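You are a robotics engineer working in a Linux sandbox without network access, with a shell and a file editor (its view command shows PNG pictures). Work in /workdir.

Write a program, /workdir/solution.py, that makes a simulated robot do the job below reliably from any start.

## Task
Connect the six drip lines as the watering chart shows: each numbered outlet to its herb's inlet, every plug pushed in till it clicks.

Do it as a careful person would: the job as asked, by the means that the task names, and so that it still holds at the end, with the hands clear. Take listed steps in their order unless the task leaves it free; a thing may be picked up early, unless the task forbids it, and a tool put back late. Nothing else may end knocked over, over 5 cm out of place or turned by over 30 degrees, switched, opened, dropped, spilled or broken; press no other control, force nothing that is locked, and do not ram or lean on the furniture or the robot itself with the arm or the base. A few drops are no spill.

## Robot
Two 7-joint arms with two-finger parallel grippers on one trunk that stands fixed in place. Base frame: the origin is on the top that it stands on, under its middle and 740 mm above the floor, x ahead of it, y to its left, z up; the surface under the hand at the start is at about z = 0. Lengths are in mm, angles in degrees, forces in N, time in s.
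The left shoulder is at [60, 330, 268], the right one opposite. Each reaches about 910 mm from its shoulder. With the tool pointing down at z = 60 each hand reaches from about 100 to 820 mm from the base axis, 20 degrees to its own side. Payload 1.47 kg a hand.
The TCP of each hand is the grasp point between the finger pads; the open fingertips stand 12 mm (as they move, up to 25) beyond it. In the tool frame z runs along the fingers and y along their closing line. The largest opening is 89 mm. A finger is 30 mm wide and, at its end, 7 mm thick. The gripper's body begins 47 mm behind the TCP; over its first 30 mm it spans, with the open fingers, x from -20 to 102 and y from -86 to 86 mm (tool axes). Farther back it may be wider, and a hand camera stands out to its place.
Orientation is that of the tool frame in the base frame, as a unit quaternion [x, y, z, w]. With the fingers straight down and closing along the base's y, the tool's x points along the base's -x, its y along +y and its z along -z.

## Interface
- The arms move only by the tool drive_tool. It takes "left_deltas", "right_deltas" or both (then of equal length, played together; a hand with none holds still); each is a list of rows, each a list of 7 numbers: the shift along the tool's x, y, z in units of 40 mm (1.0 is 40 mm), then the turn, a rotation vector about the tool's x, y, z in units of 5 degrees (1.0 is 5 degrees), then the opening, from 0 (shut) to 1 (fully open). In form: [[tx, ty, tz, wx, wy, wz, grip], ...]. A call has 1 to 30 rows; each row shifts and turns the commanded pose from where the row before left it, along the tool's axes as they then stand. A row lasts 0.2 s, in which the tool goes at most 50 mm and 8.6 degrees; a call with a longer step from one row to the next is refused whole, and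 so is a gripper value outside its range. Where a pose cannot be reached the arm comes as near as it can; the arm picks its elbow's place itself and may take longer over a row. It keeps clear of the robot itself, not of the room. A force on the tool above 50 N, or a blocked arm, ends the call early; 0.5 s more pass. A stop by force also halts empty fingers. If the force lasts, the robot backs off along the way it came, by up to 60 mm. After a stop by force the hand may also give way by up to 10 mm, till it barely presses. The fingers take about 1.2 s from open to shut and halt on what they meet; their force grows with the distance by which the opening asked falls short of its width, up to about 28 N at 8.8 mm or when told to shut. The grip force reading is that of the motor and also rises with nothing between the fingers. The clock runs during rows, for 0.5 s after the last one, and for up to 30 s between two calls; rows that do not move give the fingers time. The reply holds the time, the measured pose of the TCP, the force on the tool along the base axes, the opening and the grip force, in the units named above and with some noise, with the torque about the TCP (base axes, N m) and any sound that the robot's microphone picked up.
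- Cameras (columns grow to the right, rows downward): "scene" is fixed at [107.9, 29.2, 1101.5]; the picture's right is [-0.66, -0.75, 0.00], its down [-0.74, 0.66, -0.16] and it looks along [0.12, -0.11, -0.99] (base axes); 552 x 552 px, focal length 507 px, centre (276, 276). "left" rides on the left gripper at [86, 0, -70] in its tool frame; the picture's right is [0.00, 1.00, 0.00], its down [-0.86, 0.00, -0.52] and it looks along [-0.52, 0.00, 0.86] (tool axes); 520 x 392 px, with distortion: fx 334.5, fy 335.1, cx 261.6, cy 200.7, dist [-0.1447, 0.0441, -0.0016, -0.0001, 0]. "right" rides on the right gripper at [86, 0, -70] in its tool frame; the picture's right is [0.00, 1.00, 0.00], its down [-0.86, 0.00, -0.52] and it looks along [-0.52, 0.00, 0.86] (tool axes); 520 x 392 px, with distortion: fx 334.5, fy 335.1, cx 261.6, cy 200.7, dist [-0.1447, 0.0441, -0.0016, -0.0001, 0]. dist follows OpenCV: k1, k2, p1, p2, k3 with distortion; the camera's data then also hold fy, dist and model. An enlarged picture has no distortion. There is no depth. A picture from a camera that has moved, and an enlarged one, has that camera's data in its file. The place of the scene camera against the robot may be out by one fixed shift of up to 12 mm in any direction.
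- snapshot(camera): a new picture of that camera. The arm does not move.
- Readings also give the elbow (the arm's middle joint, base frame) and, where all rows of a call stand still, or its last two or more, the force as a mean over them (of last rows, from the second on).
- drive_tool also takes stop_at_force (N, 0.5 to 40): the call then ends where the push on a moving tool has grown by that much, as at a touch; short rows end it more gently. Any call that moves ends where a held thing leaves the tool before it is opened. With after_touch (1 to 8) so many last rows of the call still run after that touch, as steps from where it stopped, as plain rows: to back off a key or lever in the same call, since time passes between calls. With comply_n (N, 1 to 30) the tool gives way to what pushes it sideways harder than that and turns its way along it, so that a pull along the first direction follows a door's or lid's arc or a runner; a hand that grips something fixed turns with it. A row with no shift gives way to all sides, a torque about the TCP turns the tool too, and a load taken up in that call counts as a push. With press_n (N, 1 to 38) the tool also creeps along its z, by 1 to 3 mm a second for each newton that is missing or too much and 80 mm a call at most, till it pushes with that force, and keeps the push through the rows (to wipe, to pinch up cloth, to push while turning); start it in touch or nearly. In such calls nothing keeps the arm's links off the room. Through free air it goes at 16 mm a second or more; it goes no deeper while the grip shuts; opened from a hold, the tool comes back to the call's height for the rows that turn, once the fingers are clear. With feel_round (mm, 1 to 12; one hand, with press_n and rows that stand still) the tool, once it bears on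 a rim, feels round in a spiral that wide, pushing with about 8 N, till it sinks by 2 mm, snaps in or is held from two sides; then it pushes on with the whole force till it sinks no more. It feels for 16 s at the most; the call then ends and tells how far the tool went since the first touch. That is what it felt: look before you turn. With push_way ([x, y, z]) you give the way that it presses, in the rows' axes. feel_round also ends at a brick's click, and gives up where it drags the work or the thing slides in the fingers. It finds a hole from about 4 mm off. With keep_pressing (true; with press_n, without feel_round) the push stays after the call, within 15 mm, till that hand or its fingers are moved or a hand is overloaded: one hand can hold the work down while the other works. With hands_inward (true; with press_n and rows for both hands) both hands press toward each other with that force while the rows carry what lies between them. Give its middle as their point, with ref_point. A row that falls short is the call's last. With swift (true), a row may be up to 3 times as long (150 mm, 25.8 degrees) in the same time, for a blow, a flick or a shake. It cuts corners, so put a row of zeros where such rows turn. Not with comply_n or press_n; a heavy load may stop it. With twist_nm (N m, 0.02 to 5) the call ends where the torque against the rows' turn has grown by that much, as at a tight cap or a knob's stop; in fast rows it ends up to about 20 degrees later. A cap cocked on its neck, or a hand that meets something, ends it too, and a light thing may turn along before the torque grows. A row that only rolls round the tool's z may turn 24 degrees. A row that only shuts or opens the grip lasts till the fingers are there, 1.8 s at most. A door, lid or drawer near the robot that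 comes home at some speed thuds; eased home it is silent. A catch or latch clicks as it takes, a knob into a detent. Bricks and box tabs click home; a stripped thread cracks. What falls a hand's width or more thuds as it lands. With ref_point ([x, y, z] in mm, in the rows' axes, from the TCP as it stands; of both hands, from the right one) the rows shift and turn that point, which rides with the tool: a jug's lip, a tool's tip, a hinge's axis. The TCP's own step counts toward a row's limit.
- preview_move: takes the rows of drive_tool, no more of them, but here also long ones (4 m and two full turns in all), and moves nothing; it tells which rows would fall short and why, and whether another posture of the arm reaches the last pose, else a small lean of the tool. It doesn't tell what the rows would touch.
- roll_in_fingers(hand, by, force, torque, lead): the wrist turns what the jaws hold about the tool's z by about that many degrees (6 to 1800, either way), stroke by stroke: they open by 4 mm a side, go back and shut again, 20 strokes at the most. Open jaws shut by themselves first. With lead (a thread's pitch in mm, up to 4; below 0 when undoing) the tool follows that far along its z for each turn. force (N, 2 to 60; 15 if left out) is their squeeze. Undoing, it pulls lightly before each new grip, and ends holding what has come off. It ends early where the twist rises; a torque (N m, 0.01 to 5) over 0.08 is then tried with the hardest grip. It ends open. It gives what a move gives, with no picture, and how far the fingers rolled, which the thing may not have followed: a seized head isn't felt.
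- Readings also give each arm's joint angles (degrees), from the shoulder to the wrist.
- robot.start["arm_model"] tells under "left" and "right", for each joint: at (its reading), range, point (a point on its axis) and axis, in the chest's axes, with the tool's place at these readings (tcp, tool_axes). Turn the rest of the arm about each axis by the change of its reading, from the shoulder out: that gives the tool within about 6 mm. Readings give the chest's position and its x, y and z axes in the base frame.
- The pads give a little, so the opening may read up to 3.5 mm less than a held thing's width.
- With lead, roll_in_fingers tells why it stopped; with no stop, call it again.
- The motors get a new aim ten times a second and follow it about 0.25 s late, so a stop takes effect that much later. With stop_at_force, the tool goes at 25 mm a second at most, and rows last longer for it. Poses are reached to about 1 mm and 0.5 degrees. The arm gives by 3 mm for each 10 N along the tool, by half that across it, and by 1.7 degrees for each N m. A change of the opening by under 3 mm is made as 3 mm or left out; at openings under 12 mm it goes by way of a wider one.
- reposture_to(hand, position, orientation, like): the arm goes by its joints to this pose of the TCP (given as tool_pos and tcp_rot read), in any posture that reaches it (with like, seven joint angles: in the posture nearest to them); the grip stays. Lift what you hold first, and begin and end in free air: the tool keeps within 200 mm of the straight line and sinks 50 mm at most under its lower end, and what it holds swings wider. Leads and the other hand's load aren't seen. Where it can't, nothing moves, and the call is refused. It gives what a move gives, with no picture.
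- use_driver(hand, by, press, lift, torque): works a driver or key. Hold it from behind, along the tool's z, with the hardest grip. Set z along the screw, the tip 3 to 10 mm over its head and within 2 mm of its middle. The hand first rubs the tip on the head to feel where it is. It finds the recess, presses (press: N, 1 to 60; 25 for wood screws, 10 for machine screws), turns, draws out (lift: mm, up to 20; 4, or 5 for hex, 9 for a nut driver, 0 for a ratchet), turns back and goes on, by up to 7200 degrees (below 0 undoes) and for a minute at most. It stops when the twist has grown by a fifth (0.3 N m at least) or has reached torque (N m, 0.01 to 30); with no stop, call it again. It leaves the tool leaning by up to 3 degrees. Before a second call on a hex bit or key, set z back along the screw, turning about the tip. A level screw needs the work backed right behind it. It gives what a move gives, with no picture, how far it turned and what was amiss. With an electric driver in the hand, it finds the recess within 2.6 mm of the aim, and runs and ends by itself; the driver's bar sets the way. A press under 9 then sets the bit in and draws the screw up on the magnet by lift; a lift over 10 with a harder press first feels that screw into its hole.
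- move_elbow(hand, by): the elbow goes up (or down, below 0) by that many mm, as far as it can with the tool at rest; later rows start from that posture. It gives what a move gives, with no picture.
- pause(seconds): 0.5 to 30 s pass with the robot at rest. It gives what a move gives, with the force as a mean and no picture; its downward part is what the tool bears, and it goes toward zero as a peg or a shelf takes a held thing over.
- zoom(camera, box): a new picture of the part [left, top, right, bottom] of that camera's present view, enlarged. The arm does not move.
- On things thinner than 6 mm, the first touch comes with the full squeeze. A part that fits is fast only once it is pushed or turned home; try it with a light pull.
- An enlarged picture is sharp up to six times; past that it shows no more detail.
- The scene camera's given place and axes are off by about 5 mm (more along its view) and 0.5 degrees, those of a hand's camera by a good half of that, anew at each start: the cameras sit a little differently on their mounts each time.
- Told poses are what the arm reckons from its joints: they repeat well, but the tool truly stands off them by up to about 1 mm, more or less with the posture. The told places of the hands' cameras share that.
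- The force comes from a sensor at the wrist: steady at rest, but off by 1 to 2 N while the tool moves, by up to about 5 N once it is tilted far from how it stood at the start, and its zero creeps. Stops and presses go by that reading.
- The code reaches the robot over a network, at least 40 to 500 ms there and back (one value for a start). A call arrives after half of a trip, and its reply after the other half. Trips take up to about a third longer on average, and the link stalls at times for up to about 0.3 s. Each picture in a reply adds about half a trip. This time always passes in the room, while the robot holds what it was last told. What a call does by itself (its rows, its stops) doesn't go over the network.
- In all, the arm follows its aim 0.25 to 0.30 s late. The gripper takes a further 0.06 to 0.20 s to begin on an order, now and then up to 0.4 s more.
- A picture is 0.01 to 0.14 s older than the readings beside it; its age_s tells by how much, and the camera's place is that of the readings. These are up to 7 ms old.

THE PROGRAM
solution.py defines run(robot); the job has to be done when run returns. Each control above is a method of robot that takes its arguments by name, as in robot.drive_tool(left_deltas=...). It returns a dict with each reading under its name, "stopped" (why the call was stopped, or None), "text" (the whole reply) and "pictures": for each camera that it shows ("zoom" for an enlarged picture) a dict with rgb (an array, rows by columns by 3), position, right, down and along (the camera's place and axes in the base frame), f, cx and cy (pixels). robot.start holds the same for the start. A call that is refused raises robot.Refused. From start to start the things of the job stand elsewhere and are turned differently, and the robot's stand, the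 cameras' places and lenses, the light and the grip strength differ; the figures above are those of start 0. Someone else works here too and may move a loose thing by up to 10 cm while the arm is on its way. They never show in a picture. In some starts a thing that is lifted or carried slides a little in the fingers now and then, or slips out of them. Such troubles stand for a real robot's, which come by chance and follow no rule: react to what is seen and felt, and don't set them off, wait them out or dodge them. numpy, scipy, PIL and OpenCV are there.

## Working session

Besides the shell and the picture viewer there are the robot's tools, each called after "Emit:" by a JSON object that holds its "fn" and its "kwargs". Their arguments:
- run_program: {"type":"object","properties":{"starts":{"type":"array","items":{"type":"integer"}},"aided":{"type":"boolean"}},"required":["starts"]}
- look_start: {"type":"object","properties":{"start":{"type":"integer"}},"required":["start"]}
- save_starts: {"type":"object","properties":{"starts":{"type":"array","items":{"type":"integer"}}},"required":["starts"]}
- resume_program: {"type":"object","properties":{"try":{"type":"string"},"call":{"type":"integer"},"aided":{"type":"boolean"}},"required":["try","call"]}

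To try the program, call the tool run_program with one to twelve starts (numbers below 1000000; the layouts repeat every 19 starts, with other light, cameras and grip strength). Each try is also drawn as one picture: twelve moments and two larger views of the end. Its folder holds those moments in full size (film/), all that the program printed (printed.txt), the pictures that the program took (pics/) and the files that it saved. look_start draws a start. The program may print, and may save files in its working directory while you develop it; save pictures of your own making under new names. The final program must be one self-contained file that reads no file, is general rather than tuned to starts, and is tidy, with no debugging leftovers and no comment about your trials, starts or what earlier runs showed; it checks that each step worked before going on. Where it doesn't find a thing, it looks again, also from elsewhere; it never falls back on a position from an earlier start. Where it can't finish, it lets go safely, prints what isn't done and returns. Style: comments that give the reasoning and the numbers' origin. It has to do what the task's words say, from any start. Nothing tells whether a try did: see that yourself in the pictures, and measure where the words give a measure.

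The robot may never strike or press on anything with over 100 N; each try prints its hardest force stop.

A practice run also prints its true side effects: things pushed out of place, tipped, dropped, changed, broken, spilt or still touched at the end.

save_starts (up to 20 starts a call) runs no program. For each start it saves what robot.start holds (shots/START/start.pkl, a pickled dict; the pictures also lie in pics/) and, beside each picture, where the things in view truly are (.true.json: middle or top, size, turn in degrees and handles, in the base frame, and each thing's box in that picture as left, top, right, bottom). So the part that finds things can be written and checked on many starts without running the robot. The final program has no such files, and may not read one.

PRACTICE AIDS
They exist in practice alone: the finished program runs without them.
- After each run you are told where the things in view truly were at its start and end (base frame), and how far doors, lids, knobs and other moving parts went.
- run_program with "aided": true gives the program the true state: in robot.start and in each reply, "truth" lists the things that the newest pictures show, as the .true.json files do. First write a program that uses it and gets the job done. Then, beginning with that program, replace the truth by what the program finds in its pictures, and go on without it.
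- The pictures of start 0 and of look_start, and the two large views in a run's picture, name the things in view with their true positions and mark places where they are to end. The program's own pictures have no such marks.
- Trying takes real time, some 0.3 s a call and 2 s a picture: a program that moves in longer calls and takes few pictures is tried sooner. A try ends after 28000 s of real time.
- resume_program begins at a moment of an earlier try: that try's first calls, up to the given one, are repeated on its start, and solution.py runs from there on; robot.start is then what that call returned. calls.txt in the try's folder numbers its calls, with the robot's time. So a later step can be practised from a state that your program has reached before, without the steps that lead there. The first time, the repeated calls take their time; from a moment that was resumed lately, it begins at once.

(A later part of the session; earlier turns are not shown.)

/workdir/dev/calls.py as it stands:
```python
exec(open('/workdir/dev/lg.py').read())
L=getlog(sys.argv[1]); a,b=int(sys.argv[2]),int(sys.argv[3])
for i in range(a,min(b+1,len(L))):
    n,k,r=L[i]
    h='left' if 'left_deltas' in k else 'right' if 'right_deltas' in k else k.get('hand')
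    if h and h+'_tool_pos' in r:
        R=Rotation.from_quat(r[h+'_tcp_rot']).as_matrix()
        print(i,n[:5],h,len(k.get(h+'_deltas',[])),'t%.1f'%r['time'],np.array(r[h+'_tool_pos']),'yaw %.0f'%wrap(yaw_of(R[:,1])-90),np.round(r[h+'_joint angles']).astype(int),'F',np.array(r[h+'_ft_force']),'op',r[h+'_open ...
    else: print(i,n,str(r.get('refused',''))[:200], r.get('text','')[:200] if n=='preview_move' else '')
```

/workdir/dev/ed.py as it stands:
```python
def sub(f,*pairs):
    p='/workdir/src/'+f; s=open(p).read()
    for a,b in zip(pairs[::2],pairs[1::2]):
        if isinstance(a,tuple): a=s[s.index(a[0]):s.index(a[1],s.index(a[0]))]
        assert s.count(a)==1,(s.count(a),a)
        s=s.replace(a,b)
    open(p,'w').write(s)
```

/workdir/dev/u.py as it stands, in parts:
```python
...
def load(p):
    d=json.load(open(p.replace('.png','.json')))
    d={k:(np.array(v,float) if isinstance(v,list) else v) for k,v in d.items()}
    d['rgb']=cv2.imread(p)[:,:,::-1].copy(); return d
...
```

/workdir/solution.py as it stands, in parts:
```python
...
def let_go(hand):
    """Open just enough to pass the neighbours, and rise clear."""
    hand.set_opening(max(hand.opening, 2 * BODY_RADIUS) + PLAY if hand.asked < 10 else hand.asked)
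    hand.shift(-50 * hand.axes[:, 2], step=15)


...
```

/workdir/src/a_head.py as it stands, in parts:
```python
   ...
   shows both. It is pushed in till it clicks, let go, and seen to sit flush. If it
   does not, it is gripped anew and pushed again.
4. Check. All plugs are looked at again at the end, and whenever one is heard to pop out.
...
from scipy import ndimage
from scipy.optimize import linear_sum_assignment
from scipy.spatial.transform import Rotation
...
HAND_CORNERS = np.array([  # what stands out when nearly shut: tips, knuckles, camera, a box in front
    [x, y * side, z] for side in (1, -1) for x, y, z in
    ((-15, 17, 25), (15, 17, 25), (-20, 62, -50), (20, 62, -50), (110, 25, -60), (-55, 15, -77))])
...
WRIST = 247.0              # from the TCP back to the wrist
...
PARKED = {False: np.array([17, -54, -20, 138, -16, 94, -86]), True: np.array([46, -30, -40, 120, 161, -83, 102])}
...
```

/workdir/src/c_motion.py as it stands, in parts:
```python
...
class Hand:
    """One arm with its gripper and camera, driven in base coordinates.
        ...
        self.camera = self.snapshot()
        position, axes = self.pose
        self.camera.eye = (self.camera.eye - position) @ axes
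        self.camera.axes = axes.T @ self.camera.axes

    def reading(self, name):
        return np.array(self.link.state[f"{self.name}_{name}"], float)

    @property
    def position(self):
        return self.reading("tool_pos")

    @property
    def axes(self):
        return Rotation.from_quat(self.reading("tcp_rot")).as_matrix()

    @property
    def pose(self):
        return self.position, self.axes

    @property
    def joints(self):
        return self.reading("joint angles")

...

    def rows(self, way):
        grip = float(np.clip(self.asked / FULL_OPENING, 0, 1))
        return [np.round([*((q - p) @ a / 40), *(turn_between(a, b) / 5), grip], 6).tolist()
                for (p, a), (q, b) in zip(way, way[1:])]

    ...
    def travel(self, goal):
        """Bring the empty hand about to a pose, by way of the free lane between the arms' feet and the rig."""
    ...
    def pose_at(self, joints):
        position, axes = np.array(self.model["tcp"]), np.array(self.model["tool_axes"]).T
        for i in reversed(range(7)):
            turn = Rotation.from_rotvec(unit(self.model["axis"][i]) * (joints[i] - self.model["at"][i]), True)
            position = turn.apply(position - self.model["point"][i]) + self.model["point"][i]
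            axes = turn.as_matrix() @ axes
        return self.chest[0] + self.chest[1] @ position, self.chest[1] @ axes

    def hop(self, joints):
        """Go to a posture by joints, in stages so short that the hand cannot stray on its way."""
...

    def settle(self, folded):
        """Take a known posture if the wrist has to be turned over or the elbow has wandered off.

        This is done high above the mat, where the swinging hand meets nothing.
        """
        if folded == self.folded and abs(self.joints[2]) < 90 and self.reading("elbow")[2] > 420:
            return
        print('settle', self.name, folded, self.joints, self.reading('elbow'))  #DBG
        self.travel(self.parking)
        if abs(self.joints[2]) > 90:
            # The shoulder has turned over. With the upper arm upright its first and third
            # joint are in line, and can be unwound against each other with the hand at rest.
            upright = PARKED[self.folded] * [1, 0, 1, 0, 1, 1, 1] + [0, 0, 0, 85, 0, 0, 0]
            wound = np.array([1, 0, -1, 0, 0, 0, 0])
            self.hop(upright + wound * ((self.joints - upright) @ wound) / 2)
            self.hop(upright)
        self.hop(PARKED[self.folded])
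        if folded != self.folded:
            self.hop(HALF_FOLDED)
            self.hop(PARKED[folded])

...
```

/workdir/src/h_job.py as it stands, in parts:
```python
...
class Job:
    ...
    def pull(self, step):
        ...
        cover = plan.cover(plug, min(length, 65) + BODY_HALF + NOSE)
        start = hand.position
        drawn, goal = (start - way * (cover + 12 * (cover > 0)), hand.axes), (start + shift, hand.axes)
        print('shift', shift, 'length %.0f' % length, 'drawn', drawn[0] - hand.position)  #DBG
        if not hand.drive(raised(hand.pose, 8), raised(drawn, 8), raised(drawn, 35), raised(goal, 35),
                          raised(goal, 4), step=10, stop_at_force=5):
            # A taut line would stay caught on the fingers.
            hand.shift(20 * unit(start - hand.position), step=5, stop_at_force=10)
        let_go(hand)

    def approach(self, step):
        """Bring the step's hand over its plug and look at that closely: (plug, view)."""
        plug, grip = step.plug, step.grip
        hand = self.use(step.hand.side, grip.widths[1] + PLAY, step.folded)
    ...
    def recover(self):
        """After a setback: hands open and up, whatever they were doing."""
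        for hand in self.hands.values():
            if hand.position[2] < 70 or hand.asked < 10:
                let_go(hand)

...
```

Emit:
{"fn": "resume_program", "kwargs": {"try": "030_start103", "call": 345, "aided": true}}

```text
start 103: the program ran to its end; ended at 747 s after 34 calls; force stops 0; side effects: none; picture: runs/036_start103/film.png
truly, at the start (base frame, mm): red drip line middle [213.0, -107.0, 5.0]; red plug middle [206.0, 200.0, 9.0], turned -104.0 degrees; red plug middle [219.0, -414.0, 9.0], turned -44.0 degrees; blue drip line middle [243.0, -25.0, 5.0]; blue plug middle [240.0, 282.0, 9.0], turned -136.0 degrees; blue plug middle [246.0, -333.0, 9.0], turned -100.0 degrees; yellow drip line middle [276.0, -93.0, 5.0]; yellow plug middle [278.0, 215.0, 9.0], turned -44.0 degrees; yellow plug middle [273.0, -400.0, 9.0], turned -112.0 degrees; green drip line middle [318.0, -14.0, 5.0]; green plug middle [319.0, 293.0, 9.0], turned -77.0 degrees; green plug middle [317.0, -321.0, 9.0], turned -78.0 degrees; orange drip line middle [332.0, -85.0, 5.0]; orange plug middle [334.0, 222.0, 9.0], turned -41.0 degrees; orange plug middle [330.0, -392.0, 9.0], turned -110.0 degrees; white drip line middle [370.0, -25.0, 5.0]
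truly, at the end (base frame, mm): red drip line middle [249.0, 12.0, 14.0]; red plug middle [199.0, 208.0, 9.0], turned 180.0 degrees; red plug middle [428.0, 30.0, 42.0], turned 98.0 degrees; blue drip line middle [291.0, -121.0, 21.0]; blue plug middle [428.0, -150.0, 43.0], turned 113.0 degrees; blue plug middle [244.0, -346.0, 10.0], turned 179.0 degrees; yellow drip line middle [286.0, 128.0, 11.0]; yellow plug middle [428.0, -42.0, 42.0], turned 27.0 degrees; green drip line middle [328.0, -78.0, 18.0]; green plug middle [428.0, -78.0, 42.0], turned -83.0 degrees; green plug middle [308.0, -320.0, 9.0], turned 177.0 degrees; orange drip line middle [335.0, -10.0, 19.0]; orange plug middle [348.0, 239.0, 9.0], turned 14.0 degrees; orange plug middle [428.0, -114.0, 42.0], turned 125.0 degrees; white drip line middle [373.0, -110.0, 12.0]; white plug middle [428.0, -6.0, 42.0], turned 7.0 degrees
```

```bash
cd /workdir; cut -c1-170 $(ls -d runs/0* | tail -1)/printed.txt; grep -nE "^\[13[4-9][0-9]\]" runs/032_start128/printed.txt | cut -c1-260 | head -50; python3 dev/calls.py 032_start128 1370 1392 | cut -c1-260
```

```text
[5] seated? x blue [-3.1  0.8 -2.8] clarity 3.74 gap 4.5 6.2 edge 2.9
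[7] touched [ 4.7  0.  -0.3] [-1.   0.3 -0.2] True
[8] wiped [  3.6  -0.4 -41.7] [-0.3  0.4 -0.2] False
[10] behind [-50.2   0.6  14.2] 10.0 [-0.5  0.4  0.1]
[10]    press [-50.2   0.6  14.2] 10.0 [0. 0. 0.]
[11]    press [-47.7  -0.6  14.4] 10.0 [ 0.1  0.1 -0.1]
[12]    press [-45.6  -0.2  14.4] 10.0 [0.1 0.  0.2]
[13]    press [-44.3  -0.5  14.3] 10.0 [-2.2 -0.1 -0.2]
[14]    press [-44.1  -1.1  14. ] 10.0 [-5.7  1.3  0.5]
[15]    press [-44.   -1.2  13.9] 10.0 [-7.7  0.8  0.7]
[16]    press [-43.9  -1.5  13.5] 10.0 [-11.    1.2   1.7]
[17]    press [-43.9  -1.6  13.6] 10.0 [-13.7   1.5   1.2]
[18]    press [-43.7  -1.7  13.5] 10.4 [-16.9   2.3   2.5]
[19]    press [-42.8  -1.6  13.8] 10.4 [-18.2   1.7   1.8]
[20]    press [-42.8  -1.5  13.9] 10.4 [-21.4   3.2   3.1]
[21]    press [-42.6  -1.6  13.9] 10.4 [-24.6   3.    3.1]
[22]    press [-42.5  -1.6  13.9] 10.4 [-27.2   3.4   3.5]
[23] heard snap
[23]    press [-38.8  -0.6  15.8] 10.4 [-26.3   4.2   4.8]
[24]    press [-38.6  -0.5  15.8] 10.4 [-28.7   4.2   4.3]
[25]    press [-38.6  -0.2  15.8] 10.4 [-31.    3.7   3.5]
[26]    press [-38.5  -0.2  16.2] 10.4 [-33.5   1.7   2.4]
[27]    press [-38.3  -0.5  16.4] 10.4 [-36.    2.4   3. ]
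[28]    press [-38.4  -0.6  16.3] 10.4 [-39.5   3.6   4. ]
[31] back [-40.1   1.3  17.1] 8.8 [-2.2 -6.9 -2.6]
[34] seated? x blue [ 1.9  0.7 -0.7] clarity 3.64 gap -1.0 0.5 edge 2.7
[34] 0.5 [([428.0, -150.0, 43.0], 89), ([244.0, -346.0, 10.0], 90)]
                                                                                                                                                                          
849:[1340]    push 15.3 [0.  0.1 0.1] [0.1 0.2 0.1] [15.3 -0.2 -0.2]
850:[1341]    push 17.4 [-0.8 -0.2 -0.4] [0.1 0.2 0. ] [17.4  0.2 -0.5]
851:[1342]    push 18.9 [-2.7 -1.  -2.7] [-0.4  0.1  0.3] [18.9 -0.7 -1.4]
852:[1343]    push 19.9 [-6.4 -0.4 -0.1] [ 0.1 -0.  -0.3] [19.9 -1.  -1.5]
853:[1344]    push 20.3 [-10.9  -0.1   1.7] [0.4 0.2 0.1] [20.3 -1.5 -1.8]
854:[1345]    push 20.2 [-18.1  -0.5   4.5] [0.1 0.4 0.1] [20.2 -1.4 -1.9]
855:[1346]    push 20.3 [-20.9  -0.8   3.7] [-0.   0.2 -0.4] [20.3 -1.1 -1.7]
856:[1347]    push 20.2 [-27.    0.6   3.7] [-0.2  0.4  0.1] [20.2 -1.  -2.1]
857:[1348]    push 20.2 [-30.2   0.6   2.4] [ 0.   0.3 -0.1] [20.2 -1.1 -2. ]
858:[1349]    push 20.7 [-36.7  -0.1   5.5] [ 0.   0.1 -0.2] [20.7 -1.  -1.8]
859:[1350]    push 21.8 [-36.9   0.5   2.8] [ 0.   0.1 -0.2] [21.8 -0.9 -1.7]
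860:[1351]    push 23.5 [-37.3   0.3   1.3] [-0.1  0.3 -0.1] [23.5 -0.9 -1.8]
861:[1354] clicked False depth 23.2 [23.2 -1.4 -0.6] [-4.2  0.2 -3.9]
862:[1357] ring [-0.5 -0.2  0.2] clarity 1.69 [ 140.8  -12.8 -109.8  143.5  132.   -26.9   73. ]
863:[1357] in hand [ 6.2 -0.3 -0.1] tip [ 5.8 -1.1 -4. ] yaw -1.7 pitch -9.0 roll -17.1 clarity 1.82 opening 14.1 
864:[1359] ring [-10.    1.7   6.9] clarity 0.28 [135.2   7.2 -98.2 157.1 121.   -8.7  95.3]
865:[1359] in hand [-0.4 -0.8  0.4] tip [-0.4 -1.6  0.6] yaw -1.7 pitch 0.5 roll 28.6 clarity 2.19 opening 14.1 
866:[1361] entered 4.3 [4.3 0.8 0.5] [ 0.8 -1.  -1. ] False
867:[1361]    push 4.3 [0.1 0.1 0. ] [-0.1  0.2 -0.3] [4.3 0.8 0.5]
868:[1362]    push 6.8 [-0.4 -0.2  0.2] [ 0.1 -0.3  0.1] [6.8 0.2 0.6]
869:[1363]    push 9.4 [ 0.1  0.1 -0.3] [-0.3 -0.1  0.2] [9.4 0.1 0.2]
870:[1364]    push 11.6 [0.1 0.  0.2] [ 0.2  0.3 -0.1] [11.6  0.5  0.4]
871:[1365]    push 14.2 [ 0.3 -0.4 -0.2] [ 0.2 -0.1 -0.2] [14.2  0.4  0.2]
872:[1366]    push 16.4 [ 0.1  0.  -0.2] [-0.1 -0.1  0. ] [16.4  0.4  0.1]
873:[1367]    push 19.6 [ 0.2  0.  -0.3] [-0.2 -0.1  0.1] [19.6  0.  -0.1]
874:[1368]    push 21.3 [ 0.2 -0.1 -0.1] [ 0.3 -0.1 -0.2] [21.3  0.3 -0.4]
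875:[1369]    push 24.6 [ 0.2 -0.1  0. ] [-0.1 -0.1  0. ] [24.6 -0.5  0.2]
876:[1370]    push 26.3 [ 0.3 -0.3  0. ] [-0.1  0.1  0. ] [26.3  0.2 -0. ]
877:[1371]    push 28.3 [-0.8 -1.1 -0.4] [0.1 0.1 0.4] [28.3 -0.8 -0.4]
878:[1372]    push 29.2 [-4.5 -2.  -0.1] [-0.   0.3  0.1] [29.2 -1.6 -0.7]
879:[1372] clicked False depth 29.2 [29.2 -1.6 -0.7] [-4.5 -2.  -0.1]
880:[1375] ring [-13.    1.2   4.6] clarity 0.15 [113.9 -13.5 -75.4 163.4  88.2 -26.1 121.5]
881:[1375] in hand [0.3 0.1 0.8] tip [ 0.3 -0.3 -0.4] yaw -1.0 pitch -2.6 roll -29.1 clarity 2.59 opening 14.1 
882:[1377] entered 5.1 [ 5.1  0.2 -0.3] [ 0.5 -1.3 -1. ] False
883:[1378] felt 29.3 [29.3 -0.8  0.3] [-4.8  2.1 -7.8] None
884:[1378]    push 29.3 [-5.6  3.5 -6.9] [ 1.2  1.1 -1.2] [29.3 -0.8  0.3]
885:[1381] clicked False depth 29.3 [29.3 -1.   0.6] [-3.9  1.2 -3. ]
886:[1384] Trying again: the right arm fell short.
887:[1386] settle right False [ 174.5   14.8 -137.4  178.    38.4   -9.7  175.7] [  25.9 -291.   561. ]
888:[1389] Trying again: the right arm fell short.
889:[1391] settle right False [ 174.7   19.4 -137.5  178.    38.5   -4.3  174.5] [   3.  -289.1  557.2]
890:[1394] Trying again: the right arm fell short.
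891:[1396] settle right False [ 174.3   20.2 -137.   178.    38.7   -3.5  174.9] [  -0.8 -288.   555.9]
892:[1399] Trying again: the right arm fell short.
1370 drive right 2 t2390.3 [ 413.6 -248.6   58. ] yaw 2 [ 135  -12 -101  155   91  -23  113] F [ 1.  -1.4 -1. ] op 14.1  
1371 drive right 2 t2391.4 [ 415.6 -249.1   57.6] yaw 2 [ 136  -13 -102  154   91  -24  113] F [-0.1 -2.2 -1.4] op 14.1  
1372 drive right 2 t2392.5 [ 416.5 -250.2   57.5] yaw 2 [ 135  -14 -102  154   93  -24  110] F [-3.8 -3.1 -1.1] op 14.1  
1373 drive right 11 t2395.4 [ 375.8 -249.    58.3] yaw 2 [114 -13 -76 163  89 -26 121] F [ 0.8 -1.5 -1. ] op 14.1  
1374 drive right 2 t2396.5 [ 373.  -248.3   58.2] yaw 2 [114 -14 -75 163  88 -26 122] F [ 0.8 -1.4 -0.9] op 14.1  
1375 zoom  
1376 drive right 1 t2397.9 [ 379.8 -249.6   55.9] yaw 3 [114 -12 -76 168  71 -27 138] F [ 0.5 -1.4 -1. ] op 14.1  
1377 drive right 6 t2399.8 [ 391.4 -249.5   55.5] yaw 4 [115  -9 -80 167  68 -23 139] F [ 0.5 -1.3 -1. ] op 13.7  
1378 drive right 2 t2418.5 [ 415.8 -250.3   57.1] yaw 4 [ 167   -3 -133  159   79  -16  128] F [-4.8  2.1 -7.8] op 13.7  
1379 drive right 1 t2419.4 [ 415.8 -250.3   57. ] yaw 3 [ 166   -3 -133  160   78  -16  129] F [-3.3  0.5 -7.5] op 13.7  
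1380 drive right 1 t2420.3 [ 415.8 -250.3   57. ] yaw 3 [ 166   -3 -132  160   76  -16  131] F [-2.3  0.  -6.4] op 13.7  
1381 drive right 1 t2421.2 [ 415.7 -250.2   56.9] yaw 3 [ 166   -3 -132  161   74  -17  133] F [-3.1 -0.2 -3.9] op 13.7  
1382 drive right 11 t2424.1 [ 374.8 -249.4   58.4] yaw 3 [ 174    8 -138  173   51  -13  162] F [ 0.9 -1.1 -1. ] op 13.7  
1383 drive right 3 t2425.2 [ 358.6 -248.2   61.7] yaw 3 [ 176   15 -139  178   38  -10  175] F [ 0.9 -1.1 -1. ] op 13.7  
1384 drive right 2 t2426.1 [ 358.7 -248.1   61.7] yaw 3 [ 176   15 -139  178   38  -10  175] F [ 0.9 -1.1 -1.2] op 13.7  
1385 drive right 1 t2427.2 [ 358.8 -248.1   61.7] yaw 3 [ 174   15 -137  178   38  -10  176] F [ 1.  -1.1 -1.2] op 21.2  
1386 drive right 4 t2428.1 [ 358.7 -248.1   61.6] yaw 3 [ 174   15 -137  178   38  -10  176] F [ 1.  -0.9 -1.4] op 21.2  
1387 drive right 30 t2429.6 [ 358.8 -247.9   63. ] yaw 3 [ 175   15 -138  178   38   -9  176] F [ 1.1 -1.2 -1.2] op 88.8  
1388 drive right 12 t2430.5 [ 358.7 -246.6   61.7] yaw 5 [ 176   15 -140  178   37   -9  173] F [ 0.9 -1.1 -1.3] op 88.8  
1389 drive right 13 t2431.4 [ 357.7 -248.9   65.5] yaw 4 [ 176   18 -140  178   38   -6  174] F [ 1.1 -1.1 -1.1] op 88.8  
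1390 drive right 1 t2432.3 [ 357.8 -248.8   65.5] yaw 4 [ 176   18 -140  178   38   -6  174] F [ 1.  -1.3 -1.1] op 88.8  
1391 drive right 4 t2433.2 [ 356.6 -248.6   68.1] yaw 4 [ 175   19 -138  178   38   -4  174] F [ 1.3 -0.4 -1.3] op 88.8  
1392 drive right 30 t2434.1 [ 356.4 -248.7   68.3] yaw 4 [ 175   20 -138  178   38   -4  174] F [ 1.1 -1.4 -1.3] op 88.8  
```

```bash
cd /workdir; cat > /tmp/t.py <<'E'
import pickle,glob
exec(''.join(open(f).read() for f in sorted(glob.glob('/workdir/src/*.py'))))
from scipy.optimize import least_squares
np.set_printoptions(precision=0,suppress=True,linewidth=200)
log=pickle.load(open('/workdir/runs/036_start103/log.pkl','rb'))
st=log[0][2]
h=Hand.__new__(Hand); h.model=st['arm_model']['right']; h.chest=np.array(st["chest position"]), np.array(st["chest axes"]).T
print(h.model['range'])
q=np.array([174,15,-137,177,38,-10,174.]); low,high=np.transpose(h.model['range'])
park=h.pose_at(PARKED[False]); print(park[0])
def show(q):
    p,a=h.pose_at(q); c=p+HAND_CORNERS@a.T
    print(q,p,'z axis',a[:,2]*100,'low',c[:,2].min().round(),'front',c[:,0].max().round(),'wrist',p-WRIST*a[:,2])
show(q)
for pos in np.linspace(h.pose_at(q)[0],park[0],9)[1:]:
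    q0=np.clip(q,low+3,high-3)
    q=least_squares(lambda j: np.r_[h.pose_at(j)[0]-pos, (j-q0)], q0, bounds=(low+2,high-2)).x
    show(q)
print()
for j in np.linspace(q,PARKED[False],11): show(j)
print()
upright = PARKED[False] * [1, 0, 1, 0, 1, 1, 1] + [0, 0, 0, 85, 0, 0, 0]
wound = np.array([1, 0, -1, 0, 0, 0, 0])
for j in np.linspace(q,upright + wound * ((q - upright) @ wound) / 2,8): show(j)
E
python3 /tmp/t.py
```

```text
[[-175.0, 175.0], [-116.0, 118.0], [-175.0, 175.0], [-3.0, 181.0], [-175.0, 175.0], [-95.0, 178.0], [-175.0, 175.0]]
[ 280. -402.  333.]
[ 174.   15. -137.  177.   38.  -10.  174.] [ 367. -243.   68.] z axis [ 46.   0. -89.] low 38.0 front 393.0 wrist [ 253. -243.  288.]
[ 173.   26. -134.  179.   42.   -4.  172.] [ 368. -261.   92.] z axis [ 50.  -5. -86.] low 62.0 front 394.0 wrist [ 243. -250.  305.]
[ 172.   42. -138.  179.   43.   13.  172.] [ 365. -279.  122.] z axis [ 49.  -5. -87.] low 92.0 front 390.0 wrist [ 244. -266.  337.]
[ 169.   60. -143.  179.   37.   32.  172.] [ 351. -300.  157.] z axis [ 47.  -8. -88.] low 127.0 front 377.0 wrist [ 235. -281.  374.]
[ 166.   74. -147.  177.   29.   47.  172.] [ 334. -321.  194.] z axis [ 46. -15. -87.] low 163.0 front 360.0 wrist [ 221. -283.  410.]
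[ 162.   82. -149.  174.   22.   57.  172.] [ 318. -342.  231.] z axis [ 46. -26. -85.] low 198.0 front 345.0 wrist [ 206. -279.  441.]
[ 159.   88. -151.  171.   16.   63.  172.] [ 305. -362.  265.] z axis [ 46. -36. -81.] low 232.0 front 333.0 wrist [ 191. -273.  465.]
[ 155.   93. -152.  169.   11.   65.  172.] [ 293. -382.  299.] z axis [ 47. -46. -75.] low 265.0 front 321.0 wrist [ 176. -268.  485.]
[ 151.   97. -153.  167.    7.   66.  172.] [ 281. -402.  332.] z axis [ 47. -56. -68.] low 297.0 front 311.0 wrist [ 164. -264.  500.]

[ 151.   97. -153.  167.    7.   66.  172.] [ 281. -402.  332.] z axis [ 47. -56. -68.] low 297.0 front 311.0 wrist [ 164. -264.  500.]
[ 138.   81. -140.  164.    4.   68.  146.] [ 268. -443.  277.] z axis [  6. -67. -74.] low 247.0 front 319.0 wrist [ 252. -277.  459.]
[ 124.   66. -127.  162.    2.   71.  120.] [ 242. -468.  222.] z axis [-31. -64. -70.] low 189.0 front 315.0 wrist [ 318. -311.  396.]
[ 111.   51. -113.  159.   -0.   74.   95.] [ 212. -472.  170.] z axis [-58. -52. -62.] low 139.0 front 294.0 wrist [ 356. -344.  324.]
[  97.   36. -100.  156.   -2.   77.   69.] [ 189. -455.  126.] z axis [-74. -38. -55.] low 94.0 front 273.0 wrist [ 373. -361.  262.]
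[ 84.  21. -87. 153.  -5.  80.  43.] [ 182. -421.   99.] z axis [-81. -25. -52.] low 68.0 front 289.0 wrist [ 383. -358.  227.]
[ 71.   6. -73. 150.  -7.  83.  17.] [ 197. -383.   94.] z axis [-81. -14. -57.] low 38.0 front 311.0 wrist [ 397. -348.  234.]
[ 57.  -9. -60. 147.  -9.  85.  -9.] [ 230. -356.  116.] z axis [-73.  -4. -68.] low 74.0 front 350.0 wrist [ 411. -346.  284.]
[ 44. -24. -47. 144. -11.  88. -34.] [ 268. -351.  168.] z axis [-57.   5. -82.] low 134.0 front 383.0 wrist [ 407. -363.  371.]
[ 30. -39. -33. 141. -14.  91. -60.] [ 290. -370.  243.] z axis [-31.   8. -95.] low 214.0 front 370.0 wrist [ 366. -390.  478.]
[ 17. -54. -20. 138. -16.  94. -86.] [ 280. -402.  333.] z axis [   0.    0. -100.] low 307.0 front 342.0 wrist [ 279. -403.  580.]

[ 151.   97. -153.  167.    7.   66.  172.] [ 281. -402.  332.] z axis [ 47. -56. -68.] low 297.0 front 311.0 wrist [ 164. -264.  500.]
[ 151.   83. -153.  156.    3.   70.  135.] [ 296. -375.  363.] z axis [ 41. -53. -74.] low 331.0 front 325.0 wrist [ 195. -244.  546.]
[ 151.   69. -154.  144.    0.   74.   98.] [ 320. -357.  393.] z axis [ 35. -50. -80.] low 359.0 front 363.0 wrist [ 235. -234.  589.]
[ 151.   55. -154.  132.   -3.   78.   61.] [ 352. -350.  420.] z axis [ 28. -46. -84.] low 389.0 front 400.0 wrist [ 282. -236.  628.]
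[ 151.   41. -154.  120.   -6.   82.   25.] [ 390. -354.  440.] z axis [ 22. -42. -88.] low 408.0 front 480.0 wrist [ 336. -250.  658.]
[ 151.   28. -154.  109.  -10.   86.  -12.] [ 433. -368.  451.] z axis [ 15. -38. -91.] low 420.0 front 535.0 wrist [ 396. -275.  677.]
[ 151.   14. -154.   97.  -13.   90.  -49.] [ 478. -392.  449.] z axis [  8. -33. -94.] low 418.0 front 569.0 wrist [ 459. -311.  682.]
[ 151.    0. -154.   85.  -16.   94.  -86.] [ 522. -424.  433.] z axis [ -0. -28. -96.] low 404.0 front 586.0 wrist [ 522. -356.  670.]
```

```bash
cd /workdir; python3 - <<'E'
exec(open('/workdir/dev/ed.py').read())
sub('a_head.py', "import linear_sum_assignment", "import least_squares, linear_sum_assignment",
 "does not, it is gripped anew and pushed again.", "does not, the fingers press it home from behind.")
sub('c_motion.py', '''    def rows(self, way):''', '''    @property
    def is_wedged(self):
        """With two joints at their stops, the arm has too few left to go straight."""
        return (np.abs(self.joints[:, None] - self.model["range"]) < 5).sum() >= 2

    def rows(self, way):''',
'''    def settle(self, folded):''', '''    def climb(self):
        """Bring the TCP straight to the parking place with the least turn of the joints, however the hand leans."""
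        low, high = (np.array(self.model["range"]) + [2, -2]).T
        for position in np.linspace(self.position, self.parking[0], 9)[1:]:
            now = np.clip(self.joints, low, high)
            self.hop(least_squares(lambda joints: np.r_[self.pose_at(joints)[0] - position, joints - now],
                                   now, bounds=(low, high)).x)

    def settle(self, folded):''',
('''        if folded == self.folded and abs(self.joints[2]) < 90''', '''        if abs(self.joints[2]) > 90:
            # The sh'''), '''        if self.is_wedged:
            self.climb()
        elif folded == self.folded and abs(self.joints[2]) < 90 and self.reading("elbow")[2] > 420:
            return
        else:
            print('settle', self.name, folded, self.joints, self.reading('elbow'))  #DBG
            self.travel(self.parking)
''')
sub('h_job.py', '''                let_go(hand)

    def work''', '''                let_go(hand)
            if hand.is_wedged:
                hand.settle(hand.folded)

    def work''')
E
cat > dev/t_wedge.py <<'E'

def _run(robot):
    job = Job(robot); job.middle = np.array([438, -60, 43.])
    job.recover()
    for h in job.hands.values(): job.park(h); print(h.joints, h.position)
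E
cat src/*.py dev/rec.py dev/t_wedge.py > solution.py
# how often is the criterion met in normal runs?
cat > /tmp/w.py <<'E'
import pickle,glob,numpy as np
R=np.array([[-175.0, 175.0], [-116.0, 118.0], [-175.0, 175.0], [-3.0, 181.0], [-175.0, 175.0], [-95.0, 178.0], [-175.0, 175.0]])
for f in sorted(glob.glob('/workdir/runs/032*/log.pkl')):
    log=pickle.load(open(f,'rb')); out=[]
    for i,(n,k,r) in enumerate(log):
        for h in ('left','right'):
            if h+'_joint angles' in r and (np.abs(np.array(r[h+'_joint angles'])[:,None]-R)<5).sum()>=2: out.append((i,h[0]))
    print(f[14:26],len(out),out[:6])
E
python3 /tmp/w.py
```

```text
032_start103 0 []
032_start116 0 []
032_start118 0 []
032_start119 0 []
032_start120 0 []
032_start121 0 []
032_start122 0 []
032_start123 0 []
032_start124 0 []
032_start125 0 []
032_start127 0 []
032_start128 24 [(1383, 'r'), (1384, 'r'), (1385, 'r'), (1386, 'r'), (1387, 'r'), (1388, 'r')]
```

Emit:
{"fn": "resume_program", "kwargs": {"try": "032_start128", "call": 1384, "aided": true}}

```text
start 128: the program ran to its end; ended at 2430 s after 9 calls; force stops 0; side effects: white drip line is still touched; picture: runs/037_start128/film.png
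truly, at the start (base frame, mm): red drip line middle [212.0, -94.0, 5.0]; red plug middle [205.0, 214.0, 9.0], turned -104.0 degrees; red plug middle [219.0, -401.0, 9.0], turned -41.0 degrees; blue drip line middle [232.0, -11.0, 5.0]; blue plug middle [242.0, 296.0, 9.0], turned -134.0 degrees; blue plug middle [225.0, -318.0, 9.0], turned -99.0 degrees; yellow drip line middle [270.0, -108.0, 5.0]; yellow plug middle [263.0, 199.0, 9.0], turned -39.0 degrees; yellow plug middle [277.0, -415.0, 9.0], turned -114.0 degrees; green drip line middle [309.0, -18.0, 5.0]; green plug middle [301.0, 289.0, 9.0], turned -79.0 degrees; green plug middle [317.0, -325.0, 9.0], turned -72.0 degrees; orange drip line middle [333.0, -109.0, 5.0]; orange plug middle [328.0, 198.0, 9.0], turned -41.0 degrees; orange plug middle [337.0, -416.0, 9.0], turned -112.0 degrees; white drip line middle [362.0, -37.0, 5.0]
truly, at the end (base frame, mm): red drip line middle [284.0, 92.0, 20.0]; red plug middle [428.0, 230.0, 42.0], turned -88.0 degrees; red plug middle [428.0, 30.0, 42.0], turned -92.0 degrees; blue drip line middle [327.0, -170.0, 27.0]; blue plug middle [428.0, -150.0, 42.0], turned 136.0 degrees; blue plug middle [428.0, -350.0, 42.0], turned 90.0 degrees; yellow drip line middle [301.0, -35.0, 23.0]; yellow plug middle [254.0, 210.0, 9.0], turned 2.0 degrees; yellow plug middle [428.0, -43.0, 42.0], turned 39.0 degrees; green drip line middle [347.0, -128.0, 22.0]; green plug middle [428.0, -78.0, 42.0], turned 58.0 degrees; green plug middle [389.0, -349.0, 9.0], turned -180.0 degrees; orange drip line middle [324.0, -63.0, 23.0]; orange plug middle [428.0, 130.0, 42.0], turned -89.0 degrees; orange plug middle [428.0, -114.0, 42.0], turned -111.0 degrees; white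 drip line middle [313.0, -175.0, 31.0]
```

```bash
cd /workdir; cut -c1-200 runs/037*/printed.txt | head -30; python3 - <<'E'
import pickle
for i,(n,k,r) in enumerate(pickle.load(open('/workdir/runs/037_start128/log.pkl','rb'))):
    print(i,n,r.get('refused','')[:400])
E
```

```text
[9]    hop right [ 173.   26. -136.  179.   43.   -1.  173.] [ 174.   15. -137.  178.   38.  -10.  176.] [ 358. -248.   62.] 4
Traceback (most recent call last):
  File "solution.py", line 1757, in run
    try: _run(r)
         ~~~~^^^
  File "solution.py", line 1772, in _run
    job.recover()
    ~~~~~~~~~~~^^
  File "solution.py", line 1680, in recover
    hand.settle(hand.folded)
    ~~~~~~~~~~~^^^^^^^^^^^^^
  File "solution.py", line 416, in settle
    self.climb()
    ~~~~~~~~~~^^
  File "solution.py", line 407, in climb
    self.hop(least_squares(lambda joints: np.r_[self.pose_at(joints)[0] - position, joints - now],
    ~~~~~~~~^^^^^^^^^^^^^^^^^^^^^^^^^^^^^^^^^^^^^^^^^^^^^^^^^^^^^^^^^^^^^^^^^^^^^^^^^^^^^^^^^^^^^^
  File "solution.py", line 400, in hop
    raise Setback(f"the {self.name} arm did not change its posture")
<run_path>.Setback: the right arm did not change its posture
[9] Traceback (most recent call last):
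  File "solution.py", line 1757, in run
    try: _run(r)
         ~~~~^^^
  File "solution.py", line 1772, in _run
    job.recover()
    ~~~~~~~~~~~^^
  File "solution.py", line 1680, in recover
0 start 
1 snapshot 
2 snapshot 
3 drive_tool 
4 drive_tool 
5 reposture_to it found no way there; nothing moved
6 reposture_to it found no way there; nothing moved
7 reposture_to it found no way there; nothing moved
8 reposture_to it found no way there; nothing moved
9 reposture_to it found no way there; nothing moved
```

```bash
cd /workdir; python3 - <<'E'
exec(open('/workdir/dev/ed.py').read())
sub('c_motion.py', "+ [2, -2]).T", "+ [12, -12]).T", "self.parking[0], 9)[1:]", "self.parking[0], 5)[1:]")
E
cat src/*.py dev/rec.py dev/t_wedge.py > solution.py
```

```text
(no output)
```

Emit:
{"fn": "resume_program", "kwargs": {"try": "032_start128", "call": 1384, "aided": true}}

```text
start 128: the program ran to its end; ended at 2460 s after 20 calls; force stops 0; side effects: none; picture: runs/038_start128/film.png
truly, at the start (base frame, mm): red drip line middle [212.0, -94.0, 5.0]; red plug middle [205.0, 214.0, 9.0], turned -104.0 degrees; red plug middle [219.0, -401.0, 9.0], turned -41.0 degrees; blue drip line middle [232.0, -11.0, 5.0]; blue plug middle [242.0, 296.0, 9.0], turned -134.0 degrees; blue plug middle [225.0, -318.0, 9.0], turned -99.0 degrees; yellow drip line middle [270.0, -108.0, 5.0]; yellow plug middle [263.0, 199.0, 9.0], turned -39.0 degrees; yellow plug middle [277.0, -415.0, 9.0], turned -114.0 degrees; green drip line middle [309.0, -18.0, 5.0]; green plug middle [301.0, 289.0, 9.0], turned -79.0 degrees; green plug middle [317.0, -325.0, 9.0], turned -72.0 degrees; orange drip line middle [333.0, -109.0, 5.0]; orange plug middle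 [328.0, 198.0, 9.0], turned -41.0 degrees; orange plug middle [337.0, -416.0, 9.0], turned -112.0 degrees; white drip line middle [362.0, -37.0, 5.0]
truly, at the end (base frame, mm): red drip line middle [284.0, 92.0, 20.0]; red plug middle [428.0, 230.0, 42.0], turned -88.0 degrees; red plug middle [428.0, 30.0, 42.0], turned -92.0 degrees; blue drip line middle [327.0, -170.0, 27.0]; blue plug middle [428.0, -150.0, 42.0], turned 136.0 degrees; blue plug middle [428.0, -350.0, 42.0], turned 90.0 degrees; yellow drip line middle [301.0, -35.0, 23.0]; yellow plug middle [254.0, 210.0, 9.0], turned 2.0 degrees; yellow plug middle [428.0, -43.0, 42.0], turned 39.0 degrees; green drip line middle [347.0, -128.0, 22.0]; green plug middle [428.0, -78.0, 42.0], turned 58.0 degrees; green plug middle [389.0, -349.0, 9.0], turned 180.0 degrees; orange drip line middle [324.0, -63.0, 23.0]; orange plug middle [428.0, 130.0, 42.0], turned -89.0 degrees; orange plug middle [428.0, -114.0, 42.0], turned -111.0 degrees; white drip line middle [318.0, -173.0, 31.0]
```

```bash
cd /workdir; cut -c1-200 $(ls -d runs/0* | tail -1)/printed.txt | head -24
```

```text
[5]    hop right [ 162.   36. -144.  169.   31.   33.  163.] [ 144.   48. -124.  166.   53.   44.  147.] [ 359. -283.  115.] 0
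[6]    hop right [ 145.   67. -137.  165.   37.   62.  147.] [ 142.   70. -135.  165.   40.   65.  145.] [ 330. -326.  189.] 0
[7]    hop right [ 139.   82. -143.  161.   26.   73.  145.] [ 135.   84. -142.  161.   30.   75.  141.] [ 305. -364.  261.] 0
[8]    hop right [ 130.   91. -148.  158.   20.   75.  141.] [ 138.   86. -150.  158.   12.   73.  149.] [ 282. -402.  331.] 0
[9]    hop right [ 139.   69. -150.  143.    6.   77.  102.] [ 134.   72. -148.  143.   10.   78.   98.] [ 316. -377.  370.] 0
[10]    hop right [ 140.   52. -149.  129.    1.   81.   55.] [ 139.   52. -148.  129.    2.   81.   54.] [ 358. -365.  405.] 0
[11]    hop right [ 141.   35. -148.  114.   -5.   85.    8.] [ 142.   34. -148.  114.   -5.   86.    8.] [ 409. -369.  431.] 0
[12]    hop right [ 142.   17. -147.  100.  -10.   90.  -39.] [ 141.   18. -146.  100.  -10.   90.  -39.] [ 465. -389.  442.] 0
[13]    hop right [ 143.    0. -146.   85.  -16.   94.  -86.] [ 139.   -0. -142.   85.  -16.   94.  -86.] [ 522. -424.  432.] 0
[14]    hop right [  98.   -0. -101.   85.  -16.   94.  -86.] [ 139.   -0. -142.   85.  -16.   94.  -86.] [ 522. -423.  434.] 0
[15]    hop right [ 58.  -0. -61.  85. -16.  94. -86.] [ 139.   -0. -142.   85.  -16.   94.  -86.] [ 522. -423.  432.] 0
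[16]    hop right [ 17.   0. -20.  85. -16.  94. -86.] [ 139.    0. -142.   85.  -16.   94.  -86.] [ 522. -423.  433.] 0
[17]    hop right [  98.  -18. -101.  103.  -16.   94.  -86.] [ 97. -20. -98. 103. -18.  94. -84.] [ 465. -427.  266.] 0
[18]    hop right [ 58. -36. -61. 120. -16.  94. -86.] [ 56. -34. -60. 120. -15.  94. -87.] [ 378. -406.  282.] 0
[19]    hop right [ 17. -54. -20. 138. -16.  94. -86.] [ 17. -54. -20. 138. -16.  94. -86.] [ 280. -402.  332.] 0
[19] [ 16.7 -53.5 -19.8 138.  -15.6  94.  -86.3] [279.7 400.9 331.6]
[20] [ 15.  -52.5 -27.4 134.9 -21.2  93.9 -93.8] [ 279.3 -462.3  332.3]
                                                                                                                                                                                                        
```

```bash
cd /workdir; python3 - <<'E'
exec(open('/workdir/dev/ed.py').read())
sub('c_motion.py', '''+ [12, -12]).T
''', '''+ [12, -12]).T      # postures at a stop are refused
''')
E
sh dev/build.sh
```

```text
undefined set() set()
unused set()
long [] lines 1695
```

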